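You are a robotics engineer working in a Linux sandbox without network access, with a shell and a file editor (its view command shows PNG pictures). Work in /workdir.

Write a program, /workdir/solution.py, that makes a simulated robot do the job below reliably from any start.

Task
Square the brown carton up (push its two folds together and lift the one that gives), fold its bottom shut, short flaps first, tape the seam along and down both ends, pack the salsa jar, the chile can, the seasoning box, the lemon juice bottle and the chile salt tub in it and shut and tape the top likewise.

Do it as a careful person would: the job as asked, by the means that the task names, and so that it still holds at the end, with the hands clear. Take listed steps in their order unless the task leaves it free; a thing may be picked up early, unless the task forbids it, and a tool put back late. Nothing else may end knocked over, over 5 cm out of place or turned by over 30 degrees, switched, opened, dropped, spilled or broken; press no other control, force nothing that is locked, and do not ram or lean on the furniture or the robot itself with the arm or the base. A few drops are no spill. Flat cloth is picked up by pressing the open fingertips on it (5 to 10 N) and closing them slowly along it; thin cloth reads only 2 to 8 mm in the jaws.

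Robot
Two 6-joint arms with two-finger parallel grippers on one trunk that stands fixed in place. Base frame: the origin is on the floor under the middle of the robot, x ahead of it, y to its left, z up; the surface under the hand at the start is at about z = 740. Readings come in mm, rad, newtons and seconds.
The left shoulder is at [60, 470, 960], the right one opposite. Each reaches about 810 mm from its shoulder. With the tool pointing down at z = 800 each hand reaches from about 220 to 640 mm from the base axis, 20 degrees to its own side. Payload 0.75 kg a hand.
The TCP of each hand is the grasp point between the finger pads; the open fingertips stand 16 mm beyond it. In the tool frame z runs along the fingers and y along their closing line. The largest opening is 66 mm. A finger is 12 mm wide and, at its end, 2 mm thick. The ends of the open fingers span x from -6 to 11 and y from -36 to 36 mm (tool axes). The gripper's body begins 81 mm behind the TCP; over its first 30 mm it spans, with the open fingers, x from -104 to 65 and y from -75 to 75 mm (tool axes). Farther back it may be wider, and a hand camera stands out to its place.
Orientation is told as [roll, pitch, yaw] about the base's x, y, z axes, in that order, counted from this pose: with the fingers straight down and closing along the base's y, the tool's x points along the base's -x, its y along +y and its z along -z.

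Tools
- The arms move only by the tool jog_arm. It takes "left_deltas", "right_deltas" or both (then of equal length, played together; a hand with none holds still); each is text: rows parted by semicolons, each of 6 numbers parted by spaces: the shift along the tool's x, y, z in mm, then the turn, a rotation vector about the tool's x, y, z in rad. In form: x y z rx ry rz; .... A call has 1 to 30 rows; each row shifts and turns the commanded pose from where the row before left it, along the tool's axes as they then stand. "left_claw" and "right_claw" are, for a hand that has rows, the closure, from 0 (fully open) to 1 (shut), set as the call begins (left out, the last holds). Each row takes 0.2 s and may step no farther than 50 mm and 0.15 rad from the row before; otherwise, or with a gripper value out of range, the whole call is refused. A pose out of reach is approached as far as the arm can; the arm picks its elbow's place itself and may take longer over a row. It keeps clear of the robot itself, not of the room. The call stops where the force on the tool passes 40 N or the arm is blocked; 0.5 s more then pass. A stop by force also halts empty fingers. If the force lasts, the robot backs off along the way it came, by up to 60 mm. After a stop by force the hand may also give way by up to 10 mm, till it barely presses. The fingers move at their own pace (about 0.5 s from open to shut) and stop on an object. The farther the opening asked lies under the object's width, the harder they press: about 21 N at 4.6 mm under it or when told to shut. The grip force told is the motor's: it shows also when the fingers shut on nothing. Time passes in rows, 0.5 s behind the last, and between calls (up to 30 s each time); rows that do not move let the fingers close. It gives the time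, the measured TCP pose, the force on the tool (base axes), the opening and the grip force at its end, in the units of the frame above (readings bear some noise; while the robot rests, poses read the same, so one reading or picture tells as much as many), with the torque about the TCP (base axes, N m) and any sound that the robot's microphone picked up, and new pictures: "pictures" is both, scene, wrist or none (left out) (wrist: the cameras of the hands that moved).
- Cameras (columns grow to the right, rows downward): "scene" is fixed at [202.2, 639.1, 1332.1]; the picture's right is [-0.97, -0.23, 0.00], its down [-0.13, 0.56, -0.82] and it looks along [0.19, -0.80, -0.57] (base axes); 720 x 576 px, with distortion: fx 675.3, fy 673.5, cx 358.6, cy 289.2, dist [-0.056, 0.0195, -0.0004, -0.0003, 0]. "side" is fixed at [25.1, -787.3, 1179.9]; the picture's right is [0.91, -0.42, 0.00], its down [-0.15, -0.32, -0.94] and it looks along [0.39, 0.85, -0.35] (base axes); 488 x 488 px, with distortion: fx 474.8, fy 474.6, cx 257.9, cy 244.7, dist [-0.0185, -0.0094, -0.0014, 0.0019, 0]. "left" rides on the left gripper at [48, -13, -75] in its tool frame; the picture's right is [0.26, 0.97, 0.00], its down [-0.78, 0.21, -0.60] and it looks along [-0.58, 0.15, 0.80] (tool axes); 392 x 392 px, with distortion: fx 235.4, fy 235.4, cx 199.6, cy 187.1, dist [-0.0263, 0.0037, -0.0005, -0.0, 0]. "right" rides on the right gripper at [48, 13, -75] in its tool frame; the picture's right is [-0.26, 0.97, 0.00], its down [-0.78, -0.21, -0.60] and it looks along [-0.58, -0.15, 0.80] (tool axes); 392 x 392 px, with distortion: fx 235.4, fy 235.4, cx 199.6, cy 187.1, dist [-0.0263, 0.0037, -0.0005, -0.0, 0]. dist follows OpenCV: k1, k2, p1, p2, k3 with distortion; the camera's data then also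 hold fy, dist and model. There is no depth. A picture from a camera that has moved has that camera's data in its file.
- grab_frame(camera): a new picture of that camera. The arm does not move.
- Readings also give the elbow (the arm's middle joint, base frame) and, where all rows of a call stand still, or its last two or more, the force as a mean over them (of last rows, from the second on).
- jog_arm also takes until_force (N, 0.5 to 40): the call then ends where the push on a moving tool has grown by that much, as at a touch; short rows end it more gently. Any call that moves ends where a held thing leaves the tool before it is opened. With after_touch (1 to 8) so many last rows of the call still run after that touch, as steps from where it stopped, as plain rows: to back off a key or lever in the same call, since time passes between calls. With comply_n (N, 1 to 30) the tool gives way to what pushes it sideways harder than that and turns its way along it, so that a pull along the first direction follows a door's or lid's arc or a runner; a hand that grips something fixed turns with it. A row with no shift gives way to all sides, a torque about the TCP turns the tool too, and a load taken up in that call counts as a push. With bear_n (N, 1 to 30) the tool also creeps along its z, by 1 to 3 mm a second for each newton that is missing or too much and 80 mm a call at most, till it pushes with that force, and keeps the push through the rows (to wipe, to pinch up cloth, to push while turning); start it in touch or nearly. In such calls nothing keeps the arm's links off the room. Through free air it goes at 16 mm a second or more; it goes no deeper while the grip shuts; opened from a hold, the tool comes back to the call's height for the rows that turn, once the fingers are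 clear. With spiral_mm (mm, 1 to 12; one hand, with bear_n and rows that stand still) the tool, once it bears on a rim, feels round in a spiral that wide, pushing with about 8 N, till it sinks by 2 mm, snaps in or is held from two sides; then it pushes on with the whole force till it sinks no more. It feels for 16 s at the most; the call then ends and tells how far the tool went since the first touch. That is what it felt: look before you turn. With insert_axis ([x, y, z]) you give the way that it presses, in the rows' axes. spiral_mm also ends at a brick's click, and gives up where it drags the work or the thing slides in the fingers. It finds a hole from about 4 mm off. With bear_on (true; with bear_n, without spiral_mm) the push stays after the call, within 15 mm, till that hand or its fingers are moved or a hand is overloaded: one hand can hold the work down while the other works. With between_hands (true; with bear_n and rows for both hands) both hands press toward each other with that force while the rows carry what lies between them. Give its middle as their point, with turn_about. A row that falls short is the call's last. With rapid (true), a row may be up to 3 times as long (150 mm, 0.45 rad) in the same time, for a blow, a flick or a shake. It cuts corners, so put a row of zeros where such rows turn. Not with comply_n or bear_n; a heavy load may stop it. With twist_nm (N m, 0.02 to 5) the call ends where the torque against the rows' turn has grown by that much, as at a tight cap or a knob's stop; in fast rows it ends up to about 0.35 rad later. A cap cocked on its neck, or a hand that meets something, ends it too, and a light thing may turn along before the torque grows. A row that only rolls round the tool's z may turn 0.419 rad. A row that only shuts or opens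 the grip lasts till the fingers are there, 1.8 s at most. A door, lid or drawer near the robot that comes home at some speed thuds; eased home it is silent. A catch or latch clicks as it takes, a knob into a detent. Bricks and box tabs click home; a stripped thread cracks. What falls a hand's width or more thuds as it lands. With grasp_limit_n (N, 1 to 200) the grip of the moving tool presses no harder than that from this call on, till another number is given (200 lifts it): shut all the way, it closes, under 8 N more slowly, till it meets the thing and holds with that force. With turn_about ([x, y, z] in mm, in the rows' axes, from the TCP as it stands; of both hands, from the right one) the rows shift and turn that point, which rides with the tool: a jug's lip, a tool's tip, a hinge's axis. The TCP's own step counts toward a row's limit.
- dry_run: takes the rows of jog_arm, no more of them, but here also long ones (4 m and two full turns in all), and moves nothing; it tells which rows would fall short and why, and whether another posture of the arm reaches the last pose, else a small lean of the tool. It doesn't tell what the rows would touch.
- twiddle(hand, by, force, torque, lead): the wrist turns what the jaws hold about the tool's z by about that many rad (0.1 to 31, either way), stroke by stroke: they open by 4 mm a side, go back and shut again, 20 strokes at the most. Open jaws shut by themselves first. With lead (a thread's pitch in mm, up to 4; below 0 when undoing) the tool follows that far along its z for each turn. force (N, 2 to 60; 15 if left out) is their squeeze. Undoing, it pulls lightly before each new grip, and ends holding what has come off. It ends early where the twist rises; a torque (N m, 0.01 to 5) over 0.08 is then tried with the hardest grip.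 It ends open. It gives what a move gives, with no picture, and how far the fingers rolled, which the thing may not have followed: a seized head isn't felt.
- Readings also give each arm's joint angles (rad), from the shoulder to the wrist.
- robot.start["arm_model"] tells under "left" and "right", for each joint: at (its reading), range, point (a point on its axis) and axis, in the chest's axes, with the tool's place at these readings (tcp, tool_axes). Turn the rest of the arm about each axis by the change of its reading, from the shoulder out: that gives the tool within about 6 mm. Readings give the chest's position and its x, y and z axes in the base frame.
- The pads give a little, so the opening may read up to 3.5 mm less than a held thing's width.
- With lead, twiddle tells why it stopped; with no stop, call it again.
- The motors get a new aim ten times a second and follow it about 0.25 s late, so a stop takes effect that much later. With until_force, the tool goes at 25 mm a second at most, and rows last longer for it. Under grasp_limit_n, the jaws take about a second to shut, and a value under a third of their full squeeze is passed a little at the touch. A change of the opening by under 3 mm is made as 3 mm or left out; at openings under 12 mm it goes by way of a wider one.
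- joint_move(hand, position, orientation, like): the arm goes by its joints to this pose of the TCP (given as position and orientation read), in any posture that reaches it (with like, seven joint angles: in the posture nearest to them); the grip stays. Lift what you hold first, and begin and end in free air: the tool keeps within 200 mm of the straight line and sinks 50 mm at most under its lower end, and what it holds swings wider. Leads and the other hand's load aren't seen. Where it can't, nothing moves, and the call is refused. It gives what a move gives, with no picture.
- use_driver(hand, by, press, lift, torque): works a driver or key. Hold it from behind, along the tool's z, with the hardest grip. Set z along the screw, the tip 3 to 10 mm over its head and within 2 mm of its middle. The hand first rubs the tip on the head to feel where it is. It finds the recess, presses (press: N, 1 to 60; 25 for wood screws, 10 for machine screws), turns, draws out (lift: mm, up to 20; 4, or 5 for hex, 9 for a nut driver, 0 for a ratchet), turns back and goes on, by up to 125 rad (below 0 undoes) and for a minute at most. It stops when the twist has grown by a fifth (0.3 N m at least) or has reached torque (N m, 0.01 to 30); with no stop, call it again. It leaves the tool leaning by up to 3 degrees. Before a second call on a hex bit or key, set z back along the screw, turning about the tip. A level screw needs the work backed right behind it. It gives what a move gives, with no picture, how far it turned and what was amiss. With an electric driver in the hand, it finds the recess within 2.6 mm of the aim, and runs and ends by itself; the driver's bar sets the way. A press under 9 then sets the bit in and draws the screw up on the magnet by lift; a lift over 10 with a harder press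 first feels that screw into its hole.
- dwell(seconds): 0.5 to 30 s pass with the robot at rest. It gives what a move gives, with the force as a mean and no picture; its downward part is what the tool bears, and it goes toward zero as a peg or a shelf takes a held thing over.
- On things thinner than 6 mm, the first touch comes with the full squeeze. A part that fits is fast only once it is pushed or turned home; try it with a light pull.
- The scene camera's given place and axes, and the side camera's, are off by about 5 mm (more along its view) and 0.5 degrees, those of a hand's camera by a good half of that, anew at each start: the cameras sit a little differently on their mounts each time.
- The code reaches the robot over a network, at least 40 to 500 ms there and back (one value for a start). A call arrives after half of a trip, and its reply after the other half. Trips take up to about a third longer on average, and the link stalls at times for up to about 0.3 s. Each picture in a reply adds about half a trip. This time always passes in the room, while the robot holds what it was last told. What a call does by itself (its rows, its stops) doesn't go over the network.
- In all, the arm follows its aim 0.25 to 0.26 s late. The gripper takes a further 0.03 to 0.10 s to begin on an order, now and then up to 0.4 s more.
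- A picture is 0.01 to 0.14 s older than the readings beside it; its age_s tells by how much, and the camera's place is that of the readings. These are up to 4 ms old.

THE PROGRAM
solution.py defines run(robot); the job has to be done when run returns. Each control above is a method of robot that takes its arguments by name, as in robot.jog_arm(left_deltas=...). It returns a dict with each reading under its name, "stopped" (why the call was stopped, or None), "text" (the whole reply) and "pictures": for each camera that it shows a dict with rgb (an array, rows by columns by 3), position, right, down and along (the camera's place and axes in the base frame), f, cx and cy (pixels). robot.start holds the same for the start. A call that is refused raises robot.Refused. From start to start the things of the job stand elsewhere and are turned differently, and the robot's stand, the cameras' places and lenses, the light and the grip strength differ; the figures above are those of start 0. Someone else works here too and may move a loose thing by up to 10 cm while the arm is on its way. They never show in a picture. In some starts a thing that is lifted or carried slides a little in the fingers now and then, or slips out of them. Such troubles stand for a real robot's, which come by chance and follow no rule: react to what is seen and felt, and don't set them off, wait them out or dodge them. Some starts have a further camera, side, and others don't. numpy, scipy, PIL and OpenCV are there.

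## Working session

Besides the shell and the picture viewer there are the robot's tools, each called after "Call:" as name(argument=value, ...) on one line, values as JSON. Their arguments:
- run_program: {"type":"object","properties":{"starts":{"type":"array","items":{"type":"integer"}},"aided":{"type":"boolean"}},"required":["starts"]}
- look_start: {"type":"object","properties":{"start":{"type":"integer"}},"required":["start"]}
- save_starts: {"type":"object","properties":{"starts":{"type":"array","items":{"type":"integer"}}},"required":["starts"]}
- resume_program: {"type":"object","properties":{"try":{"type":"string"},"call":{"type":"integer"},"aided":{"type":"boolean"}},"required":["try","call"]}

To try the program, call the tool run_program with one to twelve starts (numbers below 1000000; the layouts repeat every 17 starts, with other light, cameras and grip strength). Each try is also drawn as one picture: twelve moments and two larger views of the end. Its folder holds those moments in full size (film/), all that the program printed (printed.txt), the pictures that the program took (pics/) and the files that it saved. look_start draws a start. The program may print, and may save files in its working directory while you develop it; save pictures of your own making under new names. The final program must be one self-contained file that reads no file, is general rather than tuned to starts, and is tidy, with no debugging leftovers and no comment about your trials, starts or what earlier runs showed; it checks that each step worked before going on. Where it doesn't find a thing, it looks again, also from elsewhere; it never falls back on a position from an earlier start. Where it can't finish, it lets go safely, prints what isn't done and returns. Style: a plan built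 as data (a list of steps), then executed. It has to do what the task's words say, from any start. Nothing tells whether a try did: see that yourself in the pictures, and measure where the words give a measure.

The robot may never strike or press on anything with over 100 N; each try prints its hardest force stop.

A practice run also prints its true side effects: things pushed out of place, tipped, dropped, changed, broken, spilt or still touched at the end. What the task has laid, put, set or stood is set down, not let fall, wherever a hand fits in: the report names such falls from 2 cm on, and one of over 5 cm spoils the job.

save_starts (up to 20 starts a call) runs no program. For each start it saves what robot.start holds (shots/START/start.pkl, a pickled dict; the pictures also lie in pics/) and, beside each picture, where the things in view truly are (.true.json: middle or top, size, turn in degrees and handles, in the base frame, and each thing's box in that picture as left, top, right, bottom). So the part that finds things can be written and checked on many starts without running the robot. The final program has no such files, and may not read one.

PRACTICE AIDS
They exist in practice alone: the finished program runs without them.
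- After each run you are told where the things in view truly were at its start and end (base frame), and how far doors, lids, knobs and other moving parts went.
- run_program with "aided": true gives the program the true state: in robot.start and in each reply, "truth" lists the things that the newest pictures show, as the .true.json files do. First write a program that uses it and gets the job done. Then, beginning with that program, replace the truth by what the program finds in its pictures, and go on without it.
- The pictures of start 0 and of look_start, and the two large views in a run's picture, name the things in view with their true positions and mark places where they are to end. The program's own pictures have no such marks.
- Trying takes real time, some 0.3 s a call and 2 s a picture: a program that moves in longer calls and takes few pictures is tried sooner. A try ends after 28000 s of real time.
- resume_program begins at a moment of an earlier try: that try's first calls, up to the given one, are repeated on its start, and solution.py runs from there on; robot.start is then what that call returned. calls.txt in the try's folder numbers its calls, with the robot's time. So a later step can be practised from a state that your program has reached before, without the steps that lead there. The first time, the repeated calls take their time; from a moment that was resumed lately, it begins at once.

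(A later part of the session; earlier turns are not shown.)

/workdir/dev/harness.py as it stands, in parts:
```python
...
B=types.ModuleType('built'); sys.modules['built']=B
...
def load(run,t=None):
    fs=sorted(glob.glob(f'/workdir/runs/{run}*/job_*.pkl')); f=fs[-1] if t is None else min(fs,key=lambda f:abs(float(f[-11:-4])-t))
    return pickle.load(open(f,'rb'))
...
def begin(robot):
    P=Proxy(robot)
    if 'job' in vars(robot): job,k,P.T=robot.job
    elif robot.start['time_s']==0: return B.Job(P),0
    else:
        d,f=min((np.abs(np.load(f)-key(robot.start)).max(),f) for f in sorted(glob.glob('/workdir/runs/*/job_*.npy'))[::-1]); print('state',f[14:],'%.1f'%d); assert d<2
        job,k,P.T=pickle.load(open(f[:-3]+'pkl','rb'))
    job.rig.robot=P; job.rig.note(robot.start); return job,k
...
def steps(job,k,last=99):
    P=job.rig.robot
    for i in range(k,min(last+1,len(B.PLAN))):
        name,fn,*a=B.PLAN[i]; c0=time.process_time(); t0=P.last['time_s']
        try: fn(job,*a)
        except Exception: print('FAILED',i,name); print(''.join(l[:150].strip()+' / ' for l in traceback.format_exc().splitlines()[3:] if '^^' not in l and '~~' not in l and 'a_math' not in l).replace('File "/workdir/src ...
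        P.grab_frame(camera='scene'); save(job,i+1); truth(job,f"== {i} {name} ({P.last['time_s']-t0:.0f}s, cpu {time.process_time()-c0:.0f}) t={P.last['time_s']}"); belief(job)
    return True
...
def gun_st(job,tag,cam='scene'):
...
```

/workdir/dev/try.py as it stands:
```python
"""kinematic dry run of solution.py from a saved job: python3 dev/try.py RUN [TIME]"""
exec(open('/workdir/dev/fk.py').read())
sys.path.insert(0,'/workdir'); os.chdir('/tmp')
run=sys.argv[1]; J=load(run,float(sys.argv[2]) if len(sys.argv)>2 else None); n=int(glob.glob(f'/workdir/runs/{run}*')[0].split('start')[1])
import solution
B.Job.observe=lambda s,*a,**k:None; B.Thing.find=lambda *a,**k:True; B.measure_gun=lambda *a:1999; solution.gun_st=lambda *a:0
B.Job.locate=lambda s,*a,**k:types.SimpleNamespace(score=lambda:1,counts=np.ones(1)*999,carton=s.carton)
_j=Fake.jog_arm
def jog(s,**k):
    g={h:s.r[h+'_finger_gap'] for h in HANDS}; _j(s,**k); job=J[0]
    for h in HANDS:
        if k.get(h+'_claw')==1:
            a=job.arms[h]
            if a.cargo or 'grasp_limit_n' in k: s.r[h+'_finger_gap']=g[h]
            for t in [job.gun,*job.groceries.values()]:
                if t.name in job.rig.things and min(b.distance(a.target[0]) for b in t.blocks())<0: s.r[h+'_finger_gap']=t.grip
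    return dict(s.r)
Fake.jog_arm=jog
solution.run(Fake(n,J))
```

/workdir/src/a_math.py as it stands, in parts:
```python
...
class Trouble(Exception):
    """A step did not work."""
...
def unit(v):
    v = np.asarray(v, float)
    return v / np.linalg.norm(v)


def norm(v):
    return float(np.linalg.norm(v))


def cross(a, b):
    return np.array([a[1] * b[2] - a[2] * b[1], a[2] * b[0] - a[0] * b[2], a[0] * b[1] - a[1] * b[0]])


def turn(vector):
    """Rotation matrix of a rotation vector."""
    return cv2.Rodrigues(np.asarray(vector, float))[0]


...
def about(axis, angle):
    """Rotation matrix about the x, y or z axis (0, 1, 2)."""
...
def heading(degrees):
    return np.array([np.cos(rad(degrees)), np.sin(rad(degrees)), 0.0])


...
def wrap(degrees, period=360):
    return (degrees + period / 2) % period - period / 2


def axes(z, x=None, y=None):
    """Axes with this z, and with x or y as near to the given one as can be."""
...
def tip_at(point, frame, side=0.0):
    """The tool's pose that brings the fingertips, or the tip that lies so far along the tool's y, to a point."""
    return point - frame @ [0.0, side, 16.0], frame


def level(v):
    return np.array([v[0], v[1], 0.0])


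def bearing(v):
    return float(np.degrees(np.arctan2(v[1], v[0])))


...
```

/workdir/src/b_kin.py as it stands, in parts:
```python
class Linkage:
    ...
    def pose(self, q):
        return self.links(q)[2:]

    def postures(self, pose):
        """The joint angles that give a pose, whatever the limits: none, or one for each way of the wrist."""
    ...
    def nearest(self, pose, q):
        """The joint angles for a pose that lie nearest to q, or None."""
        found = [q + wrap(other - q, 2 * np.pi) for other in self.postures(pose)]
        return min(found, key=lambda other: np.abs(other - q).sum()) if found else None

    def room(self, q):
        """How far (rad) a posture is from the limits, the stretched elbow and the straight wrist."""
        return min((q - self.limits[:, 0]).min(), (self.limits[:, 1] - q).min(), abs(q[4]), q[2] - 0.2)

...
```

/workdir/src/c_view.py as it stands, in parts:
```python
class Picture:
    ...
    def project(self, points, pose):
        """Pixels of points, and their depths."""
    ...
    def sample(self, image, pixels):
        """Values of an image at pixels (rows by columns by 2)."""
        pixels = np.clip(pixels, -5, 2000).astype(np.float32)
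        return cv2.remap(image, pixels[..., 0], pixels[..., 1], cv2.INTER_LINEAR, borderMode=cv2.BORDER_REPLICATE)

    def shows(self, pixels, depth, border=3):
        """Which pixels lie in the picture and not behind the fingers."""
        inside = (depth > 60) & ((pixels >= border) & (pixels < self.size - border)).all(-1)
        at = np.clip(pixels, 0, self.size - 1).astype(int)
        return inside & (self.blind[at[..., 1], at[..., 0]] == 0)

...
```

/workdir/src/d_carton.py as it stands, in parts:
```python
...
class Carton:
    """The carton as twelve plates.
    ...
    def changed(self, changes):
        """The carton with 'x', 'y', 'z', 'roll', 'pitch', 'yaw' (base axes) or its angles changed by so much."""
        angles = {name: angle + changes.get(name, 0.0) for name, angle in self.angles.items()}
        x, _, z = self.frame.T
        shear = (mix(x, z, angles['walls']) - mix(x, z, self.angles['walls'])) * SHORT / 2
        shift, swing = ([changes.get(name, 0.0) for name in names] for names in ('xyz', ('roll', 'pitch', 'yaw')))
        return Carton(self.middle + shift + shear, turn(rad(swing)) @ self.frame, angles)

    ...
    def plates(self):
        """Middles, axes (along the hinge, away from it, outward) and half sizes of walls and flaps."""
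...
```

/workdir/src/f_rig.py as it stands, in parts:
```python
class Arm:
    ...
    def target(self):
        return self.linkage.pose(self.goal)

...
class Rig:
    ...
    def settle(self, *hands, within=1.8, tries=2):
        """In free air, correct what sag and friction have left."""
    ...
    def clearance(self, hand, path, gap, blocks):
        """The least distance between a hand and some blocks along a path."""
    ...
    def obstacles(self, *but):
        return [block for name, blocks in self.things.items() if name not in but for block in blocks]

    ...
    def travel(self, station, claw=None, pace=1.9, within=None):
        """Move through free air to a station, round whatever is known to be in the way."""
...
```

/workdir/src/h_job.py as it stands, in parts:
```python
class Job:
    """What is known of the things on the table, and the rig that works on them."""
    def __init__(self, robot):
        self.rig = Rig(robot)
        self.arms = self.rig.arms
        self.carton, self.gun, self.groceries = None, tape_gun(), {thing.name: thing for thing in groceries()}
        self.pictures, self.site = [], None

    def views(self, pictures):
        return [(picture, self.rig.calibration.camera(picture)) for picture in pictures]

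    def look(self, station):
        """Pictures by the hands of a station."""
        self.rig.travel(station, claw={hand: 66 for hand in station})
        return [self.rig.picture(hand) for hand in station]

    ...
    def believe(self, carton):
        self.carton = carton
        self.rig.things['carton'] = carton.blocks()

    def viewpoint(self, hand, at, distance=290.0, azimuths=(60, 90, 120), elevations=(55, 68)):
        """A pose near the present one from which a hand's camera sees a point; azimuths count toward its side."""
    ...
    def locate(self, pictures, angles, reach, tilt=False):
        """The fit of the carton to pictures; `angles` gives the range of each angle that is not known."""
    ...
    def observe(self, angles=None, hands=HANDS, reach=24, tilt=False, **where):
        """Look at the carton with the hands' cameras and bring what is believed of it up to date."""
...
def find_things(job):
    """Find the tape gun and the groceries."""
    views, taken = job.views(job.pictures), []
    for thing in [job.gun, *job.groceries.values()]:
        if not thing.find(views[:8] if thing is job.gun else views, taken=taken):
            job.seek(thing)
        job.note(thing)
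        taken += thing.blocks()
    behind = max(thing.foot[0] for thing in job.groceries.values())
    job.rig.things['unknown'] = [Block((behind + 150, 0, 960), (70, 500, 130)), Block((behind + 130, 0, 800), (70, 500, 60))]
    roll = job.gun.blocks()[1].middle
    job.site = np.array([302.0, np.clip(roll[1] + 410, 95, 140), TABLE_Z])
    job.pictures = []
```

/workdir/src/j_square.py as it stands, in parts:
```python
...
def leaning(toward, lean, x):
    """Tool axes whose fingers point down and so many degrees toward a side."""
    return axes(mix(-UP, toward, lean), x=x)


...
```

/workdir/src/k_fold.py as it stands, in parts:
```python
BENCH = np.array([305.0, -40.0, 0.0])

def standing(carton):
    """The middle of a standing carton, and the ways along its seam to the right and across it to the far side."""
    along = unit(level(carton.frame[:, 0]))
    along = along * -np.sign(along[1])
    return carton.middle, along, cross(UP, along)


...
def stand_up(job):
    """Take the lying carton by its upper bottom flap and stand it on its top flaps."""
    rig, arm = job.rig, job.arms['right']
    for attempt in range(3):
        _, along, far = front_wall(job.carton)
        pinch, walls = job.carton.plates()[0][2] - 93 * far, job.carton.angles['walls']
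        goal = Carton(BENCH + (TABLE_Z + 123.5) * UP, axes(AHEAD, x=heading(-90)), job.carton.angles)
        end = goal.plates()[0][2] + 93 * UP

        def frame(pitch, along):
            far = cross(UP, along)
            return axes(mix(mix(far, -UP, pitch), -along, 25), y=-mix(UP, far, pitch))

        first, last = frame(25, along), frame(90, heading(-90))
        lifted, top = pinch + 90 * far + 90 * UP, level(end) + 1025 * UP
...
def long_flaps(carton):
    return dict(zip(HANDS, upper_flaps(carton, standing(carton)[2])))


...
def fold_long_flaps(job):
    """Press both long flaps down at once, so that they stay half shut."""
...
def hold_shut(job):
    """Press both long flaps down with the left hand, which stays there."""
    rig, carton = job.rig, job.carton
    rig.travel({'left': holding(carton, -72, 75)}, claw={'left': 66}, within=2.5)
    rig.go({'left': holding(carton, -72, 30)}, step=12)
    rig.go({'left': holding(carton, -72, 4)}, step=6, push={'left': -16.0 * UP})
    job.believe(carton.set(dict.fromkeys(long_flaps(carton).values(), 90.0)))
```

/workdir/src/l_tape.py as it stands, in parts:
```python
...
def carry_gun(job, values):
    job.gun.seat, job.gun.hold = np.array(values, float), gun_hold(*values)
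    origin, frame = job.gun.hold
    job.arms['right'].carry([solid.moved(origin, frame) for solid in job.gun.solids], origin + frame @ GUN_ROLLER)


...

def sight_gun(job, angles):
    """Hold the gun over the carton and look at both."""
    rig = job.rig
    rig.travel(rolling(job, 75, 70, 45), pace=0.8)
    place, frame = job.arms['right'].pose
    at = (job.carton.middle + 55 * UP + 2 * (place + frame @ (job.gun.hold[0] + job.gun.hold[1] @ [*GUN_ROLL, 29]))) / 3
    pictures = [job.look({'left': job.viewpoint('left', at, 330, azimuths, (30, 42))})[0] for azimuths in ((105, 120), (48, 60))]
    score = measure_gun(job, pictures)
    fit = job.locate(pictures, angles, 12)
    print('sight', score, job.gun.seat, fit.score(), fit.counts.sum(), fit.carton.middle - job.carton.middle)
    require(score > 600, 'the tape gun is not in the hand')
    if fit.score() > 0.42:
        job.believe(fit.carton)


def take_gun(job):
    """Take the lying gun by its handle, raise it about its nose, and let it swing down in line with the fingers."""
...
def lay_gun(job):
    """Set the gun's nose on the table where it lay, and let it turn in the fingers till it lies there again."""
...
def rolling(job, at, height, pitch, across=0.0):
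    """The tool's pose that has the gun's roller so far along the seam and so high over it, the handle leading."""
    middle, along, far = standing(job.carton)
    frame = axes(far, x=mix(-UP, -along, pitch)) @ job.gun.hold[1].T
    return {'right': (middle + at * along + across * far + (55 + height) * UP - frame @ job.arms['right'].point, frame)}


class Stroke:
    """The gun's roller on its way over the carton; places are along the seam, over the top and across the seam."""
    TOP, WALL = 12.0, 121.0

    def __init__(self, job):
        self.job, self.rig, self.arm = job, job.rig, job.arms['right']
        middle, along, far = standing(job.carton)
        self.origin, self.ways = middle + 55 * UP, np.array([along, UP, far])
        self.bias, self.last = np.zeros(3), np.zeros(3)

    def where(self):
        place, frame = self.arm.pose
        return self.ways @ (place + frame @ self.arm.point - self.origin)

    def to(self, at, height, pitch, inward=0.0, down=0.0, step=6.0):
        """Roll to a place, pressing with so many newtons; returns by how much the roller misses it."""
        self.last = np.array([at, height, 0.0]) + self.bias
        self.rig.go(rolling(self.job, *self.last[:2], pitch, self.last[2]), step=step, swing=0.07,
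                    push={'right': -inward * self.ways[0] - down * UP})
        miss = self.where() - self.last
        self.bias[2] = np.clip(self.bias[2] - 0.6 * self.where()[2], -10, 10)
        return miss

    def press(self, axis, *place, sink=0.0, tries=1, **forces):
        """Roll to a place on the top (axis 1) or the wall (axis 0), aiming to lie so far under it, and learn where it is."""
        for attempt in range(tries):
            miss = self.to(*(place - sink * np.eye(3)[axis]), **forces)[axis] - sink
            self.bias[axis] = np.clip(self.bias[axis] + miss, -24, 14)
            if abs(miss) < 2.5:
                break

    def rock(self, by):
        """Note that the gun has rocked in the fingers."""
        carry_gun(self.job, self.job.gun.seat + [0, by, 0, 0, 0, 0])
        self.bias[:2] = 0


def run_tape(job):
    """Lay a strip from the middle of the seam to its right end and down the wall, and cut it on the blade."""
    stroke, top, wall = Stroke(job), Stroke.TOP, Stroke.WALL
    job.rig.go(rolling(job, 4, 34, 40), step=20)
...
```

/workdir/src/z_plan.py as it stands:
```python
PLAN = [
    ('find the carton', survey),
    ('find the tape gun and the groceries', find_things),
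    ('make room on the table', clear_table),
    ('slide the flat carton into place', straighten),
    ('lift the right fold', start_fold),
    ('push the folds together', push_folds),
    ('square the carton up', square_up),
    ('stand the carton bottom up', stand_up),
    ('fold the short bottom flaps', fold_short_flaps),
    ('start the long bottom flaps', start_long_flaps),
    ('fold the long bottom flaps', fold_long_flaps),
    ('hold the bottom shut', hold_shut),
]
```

View /tmp/m.png

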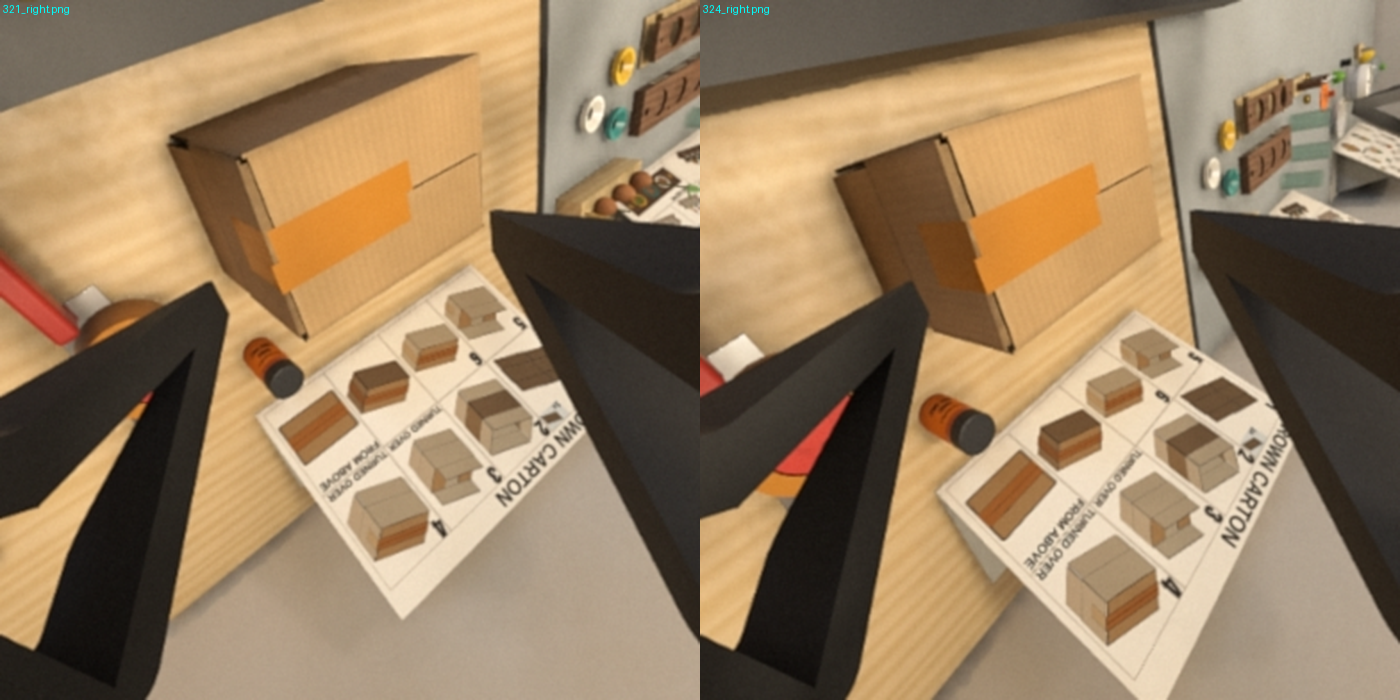

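```bash
cd /workdir; python3 - <<'E'
p='src/l_tape.py'; s=open(p).read()
s=s[:s.index('class Stroke')]+'''class Stroke:
    """The gun's roller on its way over the carton; places are along the seam, over the top and across the seam."""
    TOP, WALL = 12.0, 121.0

    def __init__(self, job):
        self.job, self.rig, self.arm = job, job.rig, job.arms['right']
        middle, along, far = standing(job.carton)
        self.origin, self.ways = middle + 55 * UP, np.array([along, UP, far])
        self.bias, self.last = np.zeros(3), np.zeros(3)

    def to(self, at, height, pitch, inward=0.0, down=0.0):
        """Roll to a place, pressing with so many newtons; returns by how much the roller misses it."""
        self.last = np.array([at, height, 0.0]) + self.bias
        self.rig.go(rolling(self.job, *self.last[:2], pitch, self.last[2]), step=6, swing=0.07,
                    push={'right': -inward * self.ways[0] - down * UP})
        place, frame = self.arm.pose
        reached = self.ways @ (place + frame @ self.arm.point - self.origin)
        self.bias[2] = np.clip(self.bias[2] - 0.5 * reached[2], -10, 10)
        return reached - self.last

    def on_top(self, at, pitch):
        miss = self.to(at, self.TOP, pitch, down=8)[1]
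        self.bias[1] = np.clip(self.bias[1] + 0.6 * miss, -5, 6)

    def on_wall(self, height):
        miss = self.to(self.WALL - 8, height, 66, inward=8)[0] - 8
        self.bias[0] = np.clip(self.bias[0] + 0.8 * miss, -12, 10)

    def rock(self, angle):
        """Note that the gun has rocked to one end of its play in the fingers."""
        self.job.gun.seat[1] = angle
        carry_gun(self.job, self.job.gun.seat)


def run_tape(job, across):
    """Lay a strip from the middle of the seam to its right end and down the wall, and cut it on the blade."""
    rig, stroke = job.rig, Stroke(job)
    stroke.rock(-1.0)
    rig.go(rolling(job, -4, 44, 40), step=20)
    rig.settle('right')
    for at, pitch in ((-4, 40), (-2, 40), (30, 40), (65, 42), (99, 48)):
        stroke.on_top(at, pitch)
    stroke.bias[1] = 0
    stroke.to(110, 15, 52, down=2)
    stroke.to(132, 14, 58)
    stroke.to(134, -7, 66)
    stroke.rock(7.8)
    for height in (-38, -40, -52):
        stroke.on_wall(height)
    stroke.to(stroke.WALL - 3, -48, 48, inward=4)
    stroke.to(stroke.WALL - 2, -44, 29, inward=3)
    rig.go(rolling(job, 145, -40, 30), rolling(job, 155, 70, 40), step=12)
'''
open(p,'w').write(s)
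open('src/m_turn.py','w').write('''def spin(job, goal):
    """Push two opposite corners round, until the wall that faces the robot faces to the right."""
    rig, carton = job.rig, job.carton
    middles, frames, halves = carton.plates()
    wall = int(np.argmin(frames[:4, 0, 2]))
    out, shift = unit(level(frames[wall][:, 2])), level(goal - carton.middle)
    depth, width, swing = norm(middles[wall] - carton.middle), halves[wall][0], wrap(-90 - bearing(out))

    def pushers(share, off, height=22.0):
        arm = about(2, rad(swing * share)) @ ((depth + off) * out + (width - 16) * cross(UP, out))
        return {hand: tip_at(carton.middle + shift * share + SIDE[hand] * arm + height * UP,
                             leaning(heading(90 * SIDE[hand]), 32, -AHEAD)) for hand in HANDS}

    rig.travel(pushers(0, 30, 85), claw=dict.fromkeys(HANDS, 0))
    rig.go(pushers(0, 30), step=16)
    rig.go(*[pushers(share, 6 + 10 * (1 - share)) for share in np.linspace(0, 1, 7)], step=10)
    lag = wrap(bearing(job.arms['right'].target[0] - job.arms['left'].target[0]) - bearing(job.arms['right'].pose[0] - job.arms['left'].pose[0]))
    if lag > 1.5:
        rig.go(pushers(1 + min(lag, 8) / swing, 6), step=5)
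    rig.go(pushers(1, 24), pushers(1, 30, 95), step=16)
    job.believe(carton.changed({'yaw': swing, 'x': shift[0], 'y': shift[1]}))
    job.observe()


def turn_round(job, goal):
    """Turn the standing carton until its other end is at the right."""
    wanted = -np.sign(job.carton.frame[1, 0])
    for attempt in range(6):
        spin(job, goal)
        if wanted * job.carton.frame[1, 0] > np.cos(rad(12)):
            return
    raise Trouble('the carton could not be turned round')


def clasping(middle, along, roll, off, lean=30.0):
    """Both hands' open fingertips on the short walls of a carton that has rolled so far about its length."""
    far = cross(UP, along)
    jaws, up = mix(far, UP, roll), mix(UP, -far, roll)
    return {hand: tip_at(middle + SIDE[hand] * (109 + off) * along,
                         axes(mix(-SIDE[hand] * along, -up, lean * np.cos(rad(roll))), y=SIDE[hand] * jaws)) for hand in HANDS}
''')
E
cat > /tmp/a.py <<'E'
exec(open('/workdir/dev/fk.py').read())
job,k,T=load('089'); rig=job.rig; print(job.arms['left'].linkage.limits.T.round(2).tolist())
u=heading(-90)
for cy in (-20,20,50):
  for lean in (15,25,35,45):
    for sg in (1,-1):
      for fl in (1,-1):
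        out=[]
        for h in HANDS:
            P=[clasping(np.array([315,cy,z]),u,sg*r,0,lean)[h] for r,z in [(0,864)]+[(r,905) for r in range(0,181,15)]+[(180,797)]]
            P=[(p,R@np.diag([fl,fl,1])) for p,R in P]; L=job.arms[h].linkage; best=-9
            for q in L.postures(P[0]):
                qs=[q]
                for p in P[1:]: qs.append(L.nearest(p,qs[-1]))
                r=min(L.room(x) for x in qs)
                if r>best: best=r; bq=qs
            out.append('%s room %.2f camz %.1f clr %.0f'%(h[0],best,P[-1][1][2,0],rig.clearance(h,bq,53,rig.obstacles('carton'))))
        if best>0: print(cy,lean,sg,fl,out, np.array(bq).min(0),np.array(bq).max(0))
E
timeout 100 python3 /tmp/a.py
```

```text
[[-3.05, -1.82, 0.03, -3.05, -1.83, -3.05], [3.05, 1.22, 3.11, 3.05, 2.2, 3.05]]
-20 15 1 1 ['l room 0.11 camz -1.0 clr 15', 'r room 0.06 camz -1.0 clr -12'] [ 0.4  0.3  2.3  1.8  1.1 -3. ] [0.5 0.7 2.4 2.2 1.4 0.5]
-20 15 1 -1 ['l room 0.11 camz 1.0 clr -24', 'r room 0.06 camz 1.0 clr -24'] [ 0.4  0.3  2.3 -1.4 -1.4 -3. ] [ 0.5  0.7  2.4 -1.  -1.1  0.5]
-20 15 -1 1 ['l room 0.27 camz -1.0 clr 15', 'r room 0.24 camz -1.0 clr -12'] [ 0.4  0.3  2.3 -1.4 -1.4 -2.8] [ 0.5  0.7  2.4 -1.  -1.1  0.5]
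-20 15 -1 -1 ['l room 0.27 camz 1.0 clr -24', 'r room 0.24 camz 1.0 clr -24'] [ 0.4  0.3  2.3  1.8  1.1 -2.8] [0.5 0.7 2.4 2.2 1.4 0.5]
-20 25 1 1 ['l room 0.23 camz -0.9 clr 33', 'r room 0.18 camz -0.9 clr 9'] [ 0.4  0.2  2.2  1.6  0.9 -2.9] [0.6 0.6 2.5 2.3 1.4 0.7]
-20 25 1 -1 ['l room 0.23 camz 0.9 clr -0', 'r room 0.18 camz 0.9 clr -14'] [ 0.4  0.2  2.2 -1.6 -1.4 -2.9] [ 0.6  0.6  2.5 -0.9 -0.9  0.7]
-20 25 -1 1 ['l room 0.44 camz -0.9 clr 33', 'r room 0.39 camz -0.9 clr 9'] [ 0.4  0.2  2.2 -1.6 -1.4 -2.6] [ 0.6  0.6  2.5 -0.9 -0.9  0.7]
-20 25 -1 -1 ['l room 0.45 camz 0.9 clr -0', 'r room 0.42 camz 0.9 clr -14'] [ 0.4  0.2  2.2  1.6  0.9 -2.6] [0.6 0.6 2.5 2.3 1.4 0.7]
-20 35 1 1 ['l room 0.43 camz -0.8 clr 51', 'r room 0.37 camz -0.8 clr 24'] [ 0.4  0.1  2.1  1.4  0.6 -2.7] [0.7 0.5 2.5 2.4 1.4 1. ]
-20 35 1 -1 ['l room 0.43 camz 0.8 clr 25', 'r room 0.37 camz 0.8 clr -14'] [ 0.4  0.1  2.1 -1.8 -1.4 -2.7] [ 0.7  0.5  2.5 -0.7 -0.6  1. ]
-20 35 -1 1 ['l room 0.44 camz -0.8 clr 51', 'r room 0.39 camz -0.8 clr 24'] [ 0.4  0.1  2.1 -1.8 -1.4 -2.4] [ 0.7  0.5  2.5 -0.7 -0.6  1. ]
-20 35 -1 -1 ['l room 0.54 camz 0.8 clr 25', 'r room 0.58 camz 0.8 clr -14'] [ 0.4  0.1  2.1  1.4  0.6 -2.4] [0.7 0.5 2.5 2.4 1.4 1. ]
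-20 45 1 1 ['l room 0.37 camz -0.7 clr 53', 'r room 0.46 camz -0.7 clr 33'] [ 0.4  0.   2.   1.1  0.5 -2.4] [0.7 0.5 2.6 2.6 1.4 1.3]
-20 45 1 -1 ['l room 0.39 camz 0.7 clr 51', 'r room 0.39 camz 0.7 clr -6'] [ 0.4  0.   2.  -2.  -1.4 -2.4] [ 0.7  0.5  2.6 -0.6 -0.5  1.3]
-20 45 -1 1 ['l room 0.39 camz -0.7 clr 51', 'r room 0.39 camz -0.7 clr 33'] [ 0.4  0.   2.  -2.  -1.4 -2. ] [ 0.7  0.5  2.6 -0.6 -0.5  1.3]
-20 45 -1 -1 ['l room 0.37 camz 0.7 clr 52', 'r room 0.46 camz 0.7 clr -6'] [ 0.4  0.   2.   1.1  0.5 -2. ] [0.7 0.5 2.6 2.6 1.4 1.3]
20 15 1 1 ['l room 0.06 camz -1.0 clr 15', 'r room 0.11 camz -1.0 clr -5'] [ 0.5  0.3  2.2  1.9  1.  -2.9] [0.6 0.7 2.4 2.3 1.4 0.5]
20 15 1 -1 ['l room 0.06 camz 1.0 clr -24', 'r room 0.11 camz 1.0 clr -24'] [ 0.5  0.3  2.2 -1.3 -1.4 -2.9] [ 0.6  0.7  2.4 -0.9 -1.   0.5]
20 15 -1 1 ['l room 0.24 camz -1.0 clr 15', 'r room 0.27 camz -1.0 clr -5'] [ 0.5  0.3  2.2 -1.3 -1.4 -2.8] [ 0.6  0.7  2.4 -0.9 -1.   0.5]
20 15 -1 -1 ['l room 0.24 camz 1.0 clr -24', 'r room 0.27 camz 1.0 clr -24'] [ 0.5  0.3  2.2  1.9  1.  -2.8] [0.6 0.7 2.4 2.3 1.4 0.5]
20 25 1 1 ['l room 0.18 camz -0.9 clr 33', 'r room 0.23 camz -0.9 clr 9'] [ 0.5  0.2  2.1  1.7  0.8 -2.8] [0.7 0.6 2.4 2.4 1.4 0.7]
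20 25 1 -1 ['l room 0.18 camz 0.9 clr -0', 'r room 0.23 camz 0.9 clr -14'] [ 0.5  0.2  2.1 -1.5 -1.4 -2.8] [ 0.7  0.6  2.4 -0.8 -0.8  0.7]
20 25 -1 1 ['l room 0.39 camz -0.9 clr 33', 'r room 0.44 camz -0.9 clr 9'] [ 0.5  0.2  2.1 -1.5 -1.4 -2.6] [ 0.7  0.6  2.4 -0.8 -0.8  0.7]
20 25 -1 -1 ['l room 0.42 camz 0.9 clr -0', 'r room 0.45 camz 0.9 clr -14'] [ 0.5  0.2  2.1  1.7  0.8 -2.6] [0.7 0.6 2.4 2.4 1.4 0.7]
20 35 1 1 ['l room 0.37 camz -0.8 clr 51', 'r room 0.43 camz -0.8 clr 34'] [ 0.5  0.2  2.   1.4  0.6 -2.6] [0.8 0.5 2.4 2.5 1.4 1. ]
20 35 1 -1 ['l room 0.37 camz 0.8 clr 25', 'r room 0.43 camz 0.8 clr -12'] [ 0.5  0.2  2.  -1.7 -1.4 -2.6] [ 0.8  0.5  2.4 -0.6 -0.6  1. ]
20 35 -1 1 ['l room 0.39 camz -0.8 clr 51', 'r room 0.44 camz -0.8 clr 34'] [ 0.5  0.2  2.  -1.7 -1.4 -2.3] [ 0.8  0.5  2.4 -0.6 -0.6  1. ]
20 35 -1 -1 ['l room 0.58 camz 0.8 clr 25', 'r room 0.54 camz 0.8 clr -12'] [ 0.5  0.2  2.   1.4  0.6 -2.3] [0.8 0.5 2.4 2.5 1.4 1. ]
20 45 1 1 ['l room 0.46 camz -0.7 clr 53', 'r room 0.37 camz -0.7 clr 47'] [ 0.5  0.1  1.9  1.1  0.4 -2.3] [0.9 0.6 2.5 2.7 1.4 1.4]
20 45 1 -1 ['l room 0.39 camz 0.7 clr 52', 'r room 0.39 camz 0.7 clr -4'] [ 0.5  0.1  1.9 -2.  -1.4 -2.3] [ 0.9  0.6  2.5 -0.5 -0.4  1.4]
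20 45 -1 1 ['l room 0.39 camz -0.7 clr 53', 'r room 0.39 camz -0.7 clr 49'] [ 0.5  0.1  1.9 -2.  -1.4 -1.9] [ 0.9  0.6  2.5 -0.5 -0.4  1.4]
20 45 -1 -1 ['l room 0.46 camz 0.7 clr 52', 'r room 0.37 camz 0.7 clr -4'] [ 0.5  0.1  1.9  1.1  0.4 -1.9] [0.9 0.6 2.5 2.7 1.4 1.4]
50 15 1 1 ['l room 0.03 camz -1.0 clr 15', 'r room 0.14 camz -1.0 clr 6'] [ 0.6  0.4  2.1  1.9  1.  -2.9] [0.7 0.7 2.3 2.3 1.3 0.5]
50 15 1 -1 ['l room 0.03 camz 1.0 clr -24', 'r room 0.14 camz 1.0 clr -24'] [ 0.6  0.4  2.1 -1.2 -1.3 -2.9] [ 0.7  0.7  2.3 -0.8 -1.   0.5]
50 15 -1 1 ['l room 0.22 camz -1.0 clr 15', 'r room 0.30 camz -1.0 clr 6'] [ 0.6  0.4  2.1 -1.2 -1.3 -2.8] [ 0.7  0.7  2.3 -0.8 -1.   0.5]
50 15 -1 -1 ['l room 0.22 camz 1.0 clr -24', 'r room 0.30 camz 1.0 clr -24'] [ 0.6  0.4  2.1  1.9  1.  -2.8] [0.7 0.7 2.3 2.3 1.3 0.5]
50 25 1 1 ['l room 0.15 camz -0.9 clr 33', 'r room 0.27 camz -0.9 clr 22'] [ 0.6  0.3  2.   1.7  0.8 -2.8] [0.8 0.6 2.3 2.5 1.3 0.7]
50 25 1 -1 ['l room 0.15 camz 0.9 clr -0', 'r room 0.27 camz 0.9 clr -1'] [ 0.6  0.3  2.  -1.4 -1.3 -2.8] [ 0.8  0.6  2.3 -0.7 -0.8  0.7]
50 25 -1 1 ['l room 0.35 camz -0.9 clr 33', 'r room 0.48 camz -0.9 clr 22'] [ 0.6  0.3  2.  -1.4 -1.3 -2.6] [ 0.8  0.6  2.3 -0.7 -0.8  0.7]
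50 25 -1 -1 ['l room 0.40 camz 0.9 clr -0', 'r room 0.48 camz 0.9 clr -1'] [ 0.6  0.3  2.   1.7  0.8 -2.6] [0.8 0.6 2.3 2.5 1.3 0.7]
50 35 1 1 ['l room 0.33 camz -0.8 clr 51', 'r room 0.46 camz -0.8 clr 40'] [ 0.6  0.2  2.   1.4  0.5 -2.6] [0.8 0.6 2.4 2.6 1.3 1.1]
50 35 1 -1 ['l room 0.33 camz 0.8 clr 25', 'r room 0.48 camz 0.8 clr -4'] [ 0.6  0.2  2.  -1.7 -1.3 -2.6] [ 0.8  0.6  2.4 -0.6 -0.5  1.1]
50 35 -1 1 ['l room 0.35 camz -0.8 clr 45', 'r room 0.49 camz -0.8 clr 40'] [ 0.6  0.2  2.  -1.7 -1.3 -2.3] [ 0.8  0.6  2.4 -0.6 -0.5  1.1]
50 35 -1 -1 ['l room 0.52 camz 0.8 clr 25', 'r room 0.46 camz 0.8 clr -4'] [ 0.6  0.2  2.   1.4  0.5 -2.3] [0.8 0.6 2.4 2.6 1.3 1.1]
50 45 1 1 ['l room 0.50 camz -0.7 clr 53', 'r room 0.29 camz -0.7 clr 53'] [ 0.6  0.2  1.9  1.1  0.3 -2.2] [0.9 0.6 2.4 2.8 1.3 1.5]
50 45 1 -1 ['l room 0.35 camz 0.7 clr 41', 'r room 0.34 camz 0.7 clr 11'] [ 0.6  0.2  1.9 -2.  -1.3 -2.2] [ 0.9  0.6  2.4 -0.4 -0.3  1.5]
50 45 -1 1 ['l room 0.35 camz -0.7 clr 41', 'r room 0.34 camz -0.7 clr 47'] [ 0.6  0.2  1.9 -2.  -1.3 -1.8] [ 0.9  0.6  2.4 -0.4 -0.3  1.5]
50 45 -1 -1 ['l room 0.50 camz 0.7 clr 52', 'r room 0.29 camz 0.7 clr 11'] [ 0.6  0.2  1.9  1.1  0.3 -1.8] [0.9 0.6 2.4 2.8 1.3 1.5]
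```

```bash
cd /workdir && python3 - <<'E'
p='src/m_turn.py'; s=open(p).read()
s=s.replace("def clasping(middle, along, roll, off, lean=30.0):","def clasping(middle, along, roll, off):").replace("-up, lean * np.cos","-up, 35 * np.cos")
s+='''

def turn_over(job):
    """Clasp the empty carton between both hands, roll it half a turn and set it down on its bottom."""
    rig = job.rig
    for attempt in range(3):
        carton, (middle, along, _) = job.carton, standing(job.carton)
        goal, right = level(BENCH) + (TABLE_Z + 57.0) * UP, heading(-90)
        squeeze = {hand: -5.0 * SIDE[hand] * along for hand in HANDS}
        rig.travel(clasping(middle + 15 * UP, along, 0, 45), claw=dict.fromkeys(HANDS, 60))
        rig.go(clasping(middle, along, 0, 14), step=14)
        rig.settle(*HANDS, within=2.5)
        rig.go(clasping(middle, along, 0, -9), step=5, push=squeeze)
        high = [level(middle + (goal - middle) * k / 6) + (middle[2] + 42) * UP for k in range(7)]
        rig.go(*[clasping(high[k], unit(along + (right - along) * k / 6), 30 * k, -9) for k in range(7)],
               clasping(goal + 14 * UP, right, 180, -9), step=12, swing=0.09, push=squeeze)
        rig.go(clasping(goal - 4 * UP, right, 180, -9), step=5, push=squeeze)
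        rig.go(clasping(goal, right, 180, 40), clasping(goal + 110 * UP, right, 180, 70), step=14)
        job.believe(Carton(goal, turn(np.pi * right) @ about(2, rad(-90 - bearing(along))) @ carton.frame, carton.angles))
        job.observe(dict.fromkeys(FLAPS[4:], (-12, 12)))
        if job.carton.frame[2, 1] > 0.9:
            return
    raise Trouble('the carton could not be turned over')
'''
s=s.replace("def turn_round(job, goal):","def turn_round(job):").replace("def spin(job, goal):","def spin(job):").replace("spin(job, goal)","spin(job)").replace("level(goal - carton.middle)","level(BENCH - carton.middle)")
open(p,'w').write(s)
p='src/l_tape.py'; s=open(p).read()
s=s.replace("def __init__(self, job):\n        self.job, self.rig, self.arm","def __init__(self, job, across):\n        self.job, self.rig, self.arm").replace("middle + 55 * UP, np.array([along, UP, far])","middle + 55 * UP, np.array([along, UP, far])\n        self.across = across").replace("np.array([at, height, 0.0]) + self.bias","np.array([at, height, self.across]) + self.bias").replace("0.5 * reached[2]","0.5 * (reached[2] - self.across)").replace("Stroke(job)","Stroke(job, across)")
s=s.replace("def sight_gun(job, angles):","def sight_gun(job):").replace("job.locate(pictures, angles, 12)","job.locate(pictures, {}, 12)")
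s+='''

def taped(job, pictures):
    """Whether pictures show tape on both long flaps from the middle to the right end, and on the wall under it."""
    middle, along, far = standing(job.carton)
    spots = [(middle + at * along + 57 * UP, UP) for at in range(0, 100, 12)]
    spots += [(middle + 109 * along + height * UP, along) for height in (40, 30, 20)]
    gains = []
    for (spot, face), side in itertools.product(spots, (-1, 1)):
        found = []
        for picture, pose in job.views(pictures):
            pixels, depth = picture.project(spot + side * np.outer([9, 13, 40, 52], far), pose)
            if picture.shows(pixels, depth).all() and unit(pose[0] - spot) @ face > 0.3:
                warmth = picture.sample(picture.tones, pixels[None])[0][:, 1:].sum(1)
                found.append(warmth[:2].mean() - warmth[2:].mean())
        gains.append(max(found, default=np.nan))
    print('taped', np.round(np.array(gains) * 100))
    return np.nanmin(gains) > 0.15 and np.isfinite(gains[-6:]).sum() > 2


def tape_half(job):
    """Hold the long flaps shut and tape them from the middle to the right end and down the wall."""
    rig, flaps = job.rig, list(long_flaps(job.carton).values())
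    for across in (0, 0, -6, 6):
        take_gun(job)
        sight_gun(job)
        hold_shut(job)
        run_tape(job, across)
        rig.shift({'left': 60.0})
        lay_gun(job)
        pictures = job.observe(dict.fromkeys(flaps, (30, 92))).pictures
        end = job.carton.middle + 70 * standing(job.carton)[1] + 30 * UP
        pictures += job.look({'right': job.viewpoint('right', end, 270, (75, 90, 105), (32, 42))})
        if taped(job, pictures) and min(job.carton.angles[flap] for flap in flaps) > 84:
            return
        if min(job.carton.angles[flap] for flap in flaps) < 40:
            fold_long_flaps(job)
    raise Trouble('the tape does not take')
'''
open(p,'w').write(s)
p='src/z_plan.py'; s=open(p).read()
s=s.replace("""    ('hold the bottom shut', hold_shut),
""","""    ('tape half of the bottom', tape_half),
    ('turn the carton round', turn_round),
    ('tape the other half of the bottom', tape_half),
    ('turn the carton over', turn_over),
""")
open(p,'w').write(s)
p='src/k_fold.py'; s=open(p).read()
s=s.replace("BENCH = np.array([305.0, -40.0, 0.0])","BENCH = np.array([312.0, 0.0, 0.0])")
s=s.replace("Carton(BENCH + (TABLE_Z + 123.5) * UP,","Carton(np.array([305.0, -40.0, TABLE_Z + 123.5]),")
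open(p,'w').write(s)
p='src/h_job.py'; s=open(p).read()
s=s.replace("self.pictures, self.site = [], None","self.pictures, self.site, self.gun_home = [], None, None").replace("    job.pictures = []\n","    job.gun_home, job.pictures = (job.gun.foot, job.gun.yaw), []\n")
open(p,'w').write(s)
E
grep -n "self.pictures\|def " src/e_fit.py | head -40
cat > solution.py <<'E'
import sys; sys.path.insert(0,'/workdir/dev')
from harness import *
def run(robot):
    job,k=begin(robot); rig=job.rig
    if not getattr(job,'gun_home',None): job.gun_home=job.gun.foot,job.gun.yaw
    n=[0]; to=B.Stroke.to
    def t(s,*a,**k):
        r=to(s,*a,**k); n[0]+=1
        if n[0]%13 in (2,5,8,9,11,0): gun_st(job,'s%02d'%n[0])
        return r
    B.Stroke.to=t
    steps(job,k)
E
python3 - <<'E'
s=open('/workdir/dev/try.py').read()
s=s.replace("B.Job.observe=lambda s,*a,**k:None;","B.Job.observe=lambda s,*a,**k:types.SimpleNamespace(pictures=[]); B.taped=lambda *a:True;")
open('/workdir/dev/try.py','w').write(s)
E
timeout 300 python3 dev/try.py 081 354 2>&1 | tail -20 | cut -c1-400
```

```text
6:    def __init__(self, linkages):
10:    def zero(self, hand):
13:    def camera(self, picture, value=None):
23:    def effect(self, picture):
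41:    def __init__(self, calibration, pictures, carton, spread):
42:        self.calibration, self.pictures, self.carton, self.spread = calibration, pictures, carton, spread
48:    def pose(self, k):
49:        return shifted(self.calibration.camera(self.pictures[k], self.value), self.slips[k])
51:    def across(self, outline, points, pose):
55:    def camera_slopes(self, outline, plates, pose):
60:    def swivel(self, k, limit):
63:        outline = Outline(self.pictures[k], pose, plates)
66:        reach = int(limit * self.pictures[k].focal[0] * 1.5) + 2
74:    def step(self, sigma, looseness=1.0):
76:        free, views = len(self.spread), len(self.pictures)
84:        for k, picture in enumerate(self.pictures):
107:    def refine(self, sigmas=(3, 2, 1.5, 1.2, 1.2)):
112:    def score(self):
115:    def doubt(self):
118:    def keep(self):
124:    def from_afar(self):
126:        hands = np.array([picture.joints is not None for picture in self.pictures])
137:def search_scores(picture, pose, carton, xs, ys, yaws):
157:def search(views, carton, reach, swing, step=6.0):
167:def scan(views, carton, name, angles):
169:    def fit(angle):
sight 1999 [ 3.  3. 15.  0.  0.  0.] 1 999.0 [0. 0. 0.]
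== 11 tape half of the bottom (86s, cpu 0) t=85.6 t=86  |r tip 243,-299,1068 d0,-0,-6 F1,1,1 g66
   belief C 226,-43,864 y-92 up [ 0. -1.  0.] a=89 BB=90 FB=90 LB=91 RB=92
== 12 turn the carton round (24s, cpu 0) t=109.8 t=110  |r tip 368,-136,962 d-2,-1,-3 F1,1,1 g0
   belief C 384,0,864 y91 up [ 0. -1.  0.] a=89 BB=90 FB=90 LB=91 RB=92
sight 1999 [ 3.  3. 15.  0.  0.  0.] 1 999.0 [0. 0. 0.]
== 13 tape the other half of the bottom (85s, cpu 0) t=195.00000000000003 t=195  |r tip 261,-251,1067 d-0,-0,-3 F1,1,1 g66
   belief C 384,0,864 y91 up [ 0. -1.  0.] a=89 BB=90 FB=90 LB=91 RB=92
== 14 turn the carton over (23s, cpu 0) t=217.90000000000003 t=218  |r tip 312,-179,908 d0,0,-1 F1,1,1 g60
   belief C 240,-2,797 y90 up [ 0.  1. -0.] a=89 BB=90 FB=90 LB=91 RB=92
```

Call:
resume_program(try="081_start7", call=209, aided=true)

```text
start 7: the program ran to its end; ended at 759 s after 217 calls; force stops 0; side effects: kit salsa is still touched; kit chiles is still touched; kit mix is still touched; kit juice is still touched; picture: runs/090_start7/film.png
truly, at the start (base frame, mm): brown carton middle [315.0, 75.0, 742.0], turned -90.0 degrees; salsa jar middle [417.0, 287.0, 778.0], turned 28.0 degrees; brown carton inside top [268.0, 75.0, 813.0], turned -90.0 degrees; chile can middle [499.0, 32.0, 770.0], turned 83.0 degrees; seasoning box middle [526.0, 219.0, 779.0], turned 67.0 degrees; lemon juice bottle middle [474.0, -83.0, 782.0], turned -48.0 degrees; chile salt tub middle [490.0, -160.0, 781.0], turned -90.0 degrees; brown carton back wall middle [315.0, -65.0, 751.0], turned to 178.0 degrees (shut 90.0, open 0.0); brown carton back top flap middle [404.0, -65.0, 751.0], turned to 0.0 degrees (shut 90.0, open 0.0); brown carton back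 bottom flap middle [226.0, -65.0, 751.0], turned to 0.0 degrees (shut 90.0, open 0.0); red tape gun middle [356.0, -283.0, 769.0], turned 5.0 degrees; brown carton front top flap middle [404.0, 75.0, 742.0], turned to 0.0 degrees (shut 90.0, open 0.0); brown carton left wall middle [315.0, 110.0, 748.0], turned to 2.0 degrees (shut 90.0, open 0.0); brown carton left top flap middle [400.0, 110.0, 748.0], turned to 0.0 degrees (shut 90.0, open 0.0); brown carton front bottom flap middle [226.0, 75.0, 742.0], turned to 0.0 degrees (shut 90.0, open 0.0); brown carton left bottom flap middle [230.0, 110.0, 748.0], turned to 0.0 degrees (shut 90.0, open 0.0)
truly, at the end (base frame, mm): brown carton middle [237.0, -38.0, 864.0], turned -91.0 degrees; salsa jar middle [111.0, 298.0, 871.0], turned -92.0 degrees; brown carton inside top [309.0, -39.0, 911.0], turned -91.0 degrees; chile can middle [26.0, -190.0, 863.0], turned 22.0 degrees; seasoning box middle [111.0, 191.0, 872.0], turned 97.0 degrees; lemon juice bottle middle [114.0, -189.0, 875.0], turned 102.0 degrees; chile salt tub middle [490.0, -160.0, 781.0], turned -90.0 degrees; brown carton left bottom flap middle [308.0, 29.0, 912.0], turned to 92.8 degrees (shut 90.0, open 0.0); brown carton front bottom flap middle [273.0, -39.0, 917.0], turned to 90.4 degrees (shut 90.0, open 0.0); brown carton back bottom flap middle [345.0, -45.0, 917.0], turned to 90.4 degrees (shut 90.0, open 0.0); brown carton right bottom flap middle [310.0, -113.0, 911.0], turned to 92.9 degrees (shut 90.0, open 0.0); brown carton right wall middle [308.0, -149.0, 864.0], turned to 87.5 degrees (shut 90.0, open 0.0); brown carton left wall middle [310.0, 65.0, 864.0], turned to 87.5 degrees (shut 90.0, open 0.0); brown carton back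 wall middle [381.0, -46.0, 864.0], turned to 92.5 degrees (shut 90.0, open 0.0); red tape gun middle [355.0, -280.0, 769.0], turned 4.0 degrees; brown carton right top flap middle [308.0, -149.0, 779.0], turned to -0.0 degrees (shut 90.0, open 0.0)
truly, parts that move: brown carton back wall turns from 90 (shut) to 0 (open) degrees: 178 at the start, 92.5 to 178 on the way, 92.5 at the end; brown carton back top flap turns from 90 (shut) to 0 (open) degrees: 0 at the start, 0 to 1.3 on the way, 1.3 at the end; brown carton back bottom flap turns from 90 (shut) to 0 (open) degrees: 0 at the start, 0 to 90.4 on the way, 90.4 at the end; brown carton front top flap turns from 90 (shut) to 0 (open) degrees: 0 at the start, -2.9 to 0.6 on the way, -1.9 at the end; brown carton left wall turns from 90 (shut) to 0 (open) degrees: 2 at the start, 2 to 87.5 on the way, 87.5 at the end; brown carton left top flap turns from 90 (shut) to 0 (open) degrees: 0 at the start, 0 to 0.4 on the way, 0.4 at the end; brown carton front bottom flap turns from 90 (shut) to 0 (open) degrees: 0 at the start, 0 to 90.4 on the way, 90.4 at the end; brown carton left bottom flap turns from 90 (shut) to 0 (open) degrees: 0 at the start, 0 to 92.8 on the way, 92.8 at the end
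 n-65 M 312,-42,864 y-91 90 90 d -3,4,3 F -1,-9,2 g23.2 
s24 t=521 bel 118,2,-58 true 119,-2,-55 n-66 M 312,-42,864 y-91 90 90 d -4,5,3 F -0,-11,2 g23.5 
   529.4 heard: snap
s26 t=529 bel 126,3,-45 true 126,-4,-43 n-29 M 312,-42,864 y-91 90 90 d -7,7,1 F -6,-8,-12 g23.4 
taped [57. 10. 72. 67. 74. 71. 74. 71. 73. 74. 72. 72. 74. 72. 74. 72. 77. 72. 73. 79. 69. 79. 66. 74.]
sight 1128.3408346220506 [ 2.4  2.4 14.9 -1.7 -3.2 -0.4] 0.5920807400076995 378.0 [ 0.1 -3.6  0. ]
   598.0 heard: rip
s28 t=599 bel -3,-6,8 true -2,-13,11 n-41 M 312,-42,864 y-91 90 90 d 0,-1,2 F 5,2,10 g21.7 
   601.9 heard: rip
   604.4 heard: rip
   607.3 heard: rip
s31 t=607 bel 102,-5,-1 true 92,-7,13 n-52 M 313,-42,864 y-91 90 90 d 1,-0,5 F 7,3,5 g22.4 
s34 t=615 bel 135,-4,-13 true 147,-5,-26 n-61 M 313,-42,864 y-91 90 90 d -1,-1,3 F 1,1,-0 g22.0 
   618.4 heard: rip
s35 t=618 bel 117,-5,-46 true 120,-5,-46 n-65 M 314,-42,864 y-91 90 90 d 0,2,4 F -1,-11,0 g23.2 
s37 t=622 bel 116,-3,-60 true 120,-2,-61 n-65 M 314,-42,864 y-91 90 90 d -2,4,3 F 2,-12,0 g23.5 
   630.1 heard: snap
s39 t=630 bel 123,-2,-49 true 125,-3,-47 n-29 M 314,-42,864 y-91 90 90 d -4,5,3 F -6,-8,-12 g23.4 
taped [59. 12. 72. 66. 74. 71. 73. 71. 74. 71. 74. 72. 73. 72. 74. 72. 79. 74. 73. 77. 68. 78. 68. 73.]
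sight 1136.872490327802 [ 2.5  0.1 20.  -2.7 -2.9 -3.2] 0.5863564780479621 386.0 [ 0.4 -3.3  0. ]
   698.0 heard: rip
s41 t=699 bel -1,4,7 true 4,-7,12 n-39 M 312,-42,864 y-91 90 90 d 2,-0,1 F 5,4,9 g21.7 
   701.9 heard: rip
   704.4 heard: rip, rip
   707.3 heard: rip, rip
s44 t=707 bel 102,8,3 true 100,-0,12 n-49 M 312,-42,864 y-91 90 90 d 3,-0,1 F 7,2,5 g21.8 
s47 t=715 bel 137,7,-13 true 146,-0,-17 n-63 M 312,-42,864 y-91 90 90 d -0,-1,1 F 1,1,-0 g21.7 
   718.5 heard: rip
s48 t=718 bel 117,5,-44 true 121,-0,-41 n-65 M 312,-42,864 y-91 90 90 d -1,0,1 F -1,-11,2 g23.4 
s50 t=722 bel 115,9,-58 true 120,7,-56 n-65 M 312,-42,864 y-91 90 90 d -2,3,1 F -1,-13,2 g23.7 
   730.1 heard: snap
s52 t=730 bel 124,8,-48 true 127,2,-44 n-28 M 312,-42,864 y-91 90 90 d -1,7,2 F -6,-9,-12 g23.5 
taped [58. 12. 71. 67. 72. 72. 73. 73. 73. 72. 73. 72. 74. 72. 73. 73. 77. 74. 71. 76. 69. 76. 65. 72.]
FAILED 11 tape half of the bottom
l_tape.py", line 203, in tape_half / raise Trouble('the tape does not take') / built.Trouble: the tape does not take / 
 t=758 C 237,-38,864 y-91 t90 a=88 BB=90 FB=90 LB=93 RB=93 |r tip 242,-300,1060 d2,1,2 F8,3,3 g66
   belief C 227,-42,864 y-92 up [ 0. -1.  0.] a=89 BB=86 FB=91 LB=91 RB=92
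```

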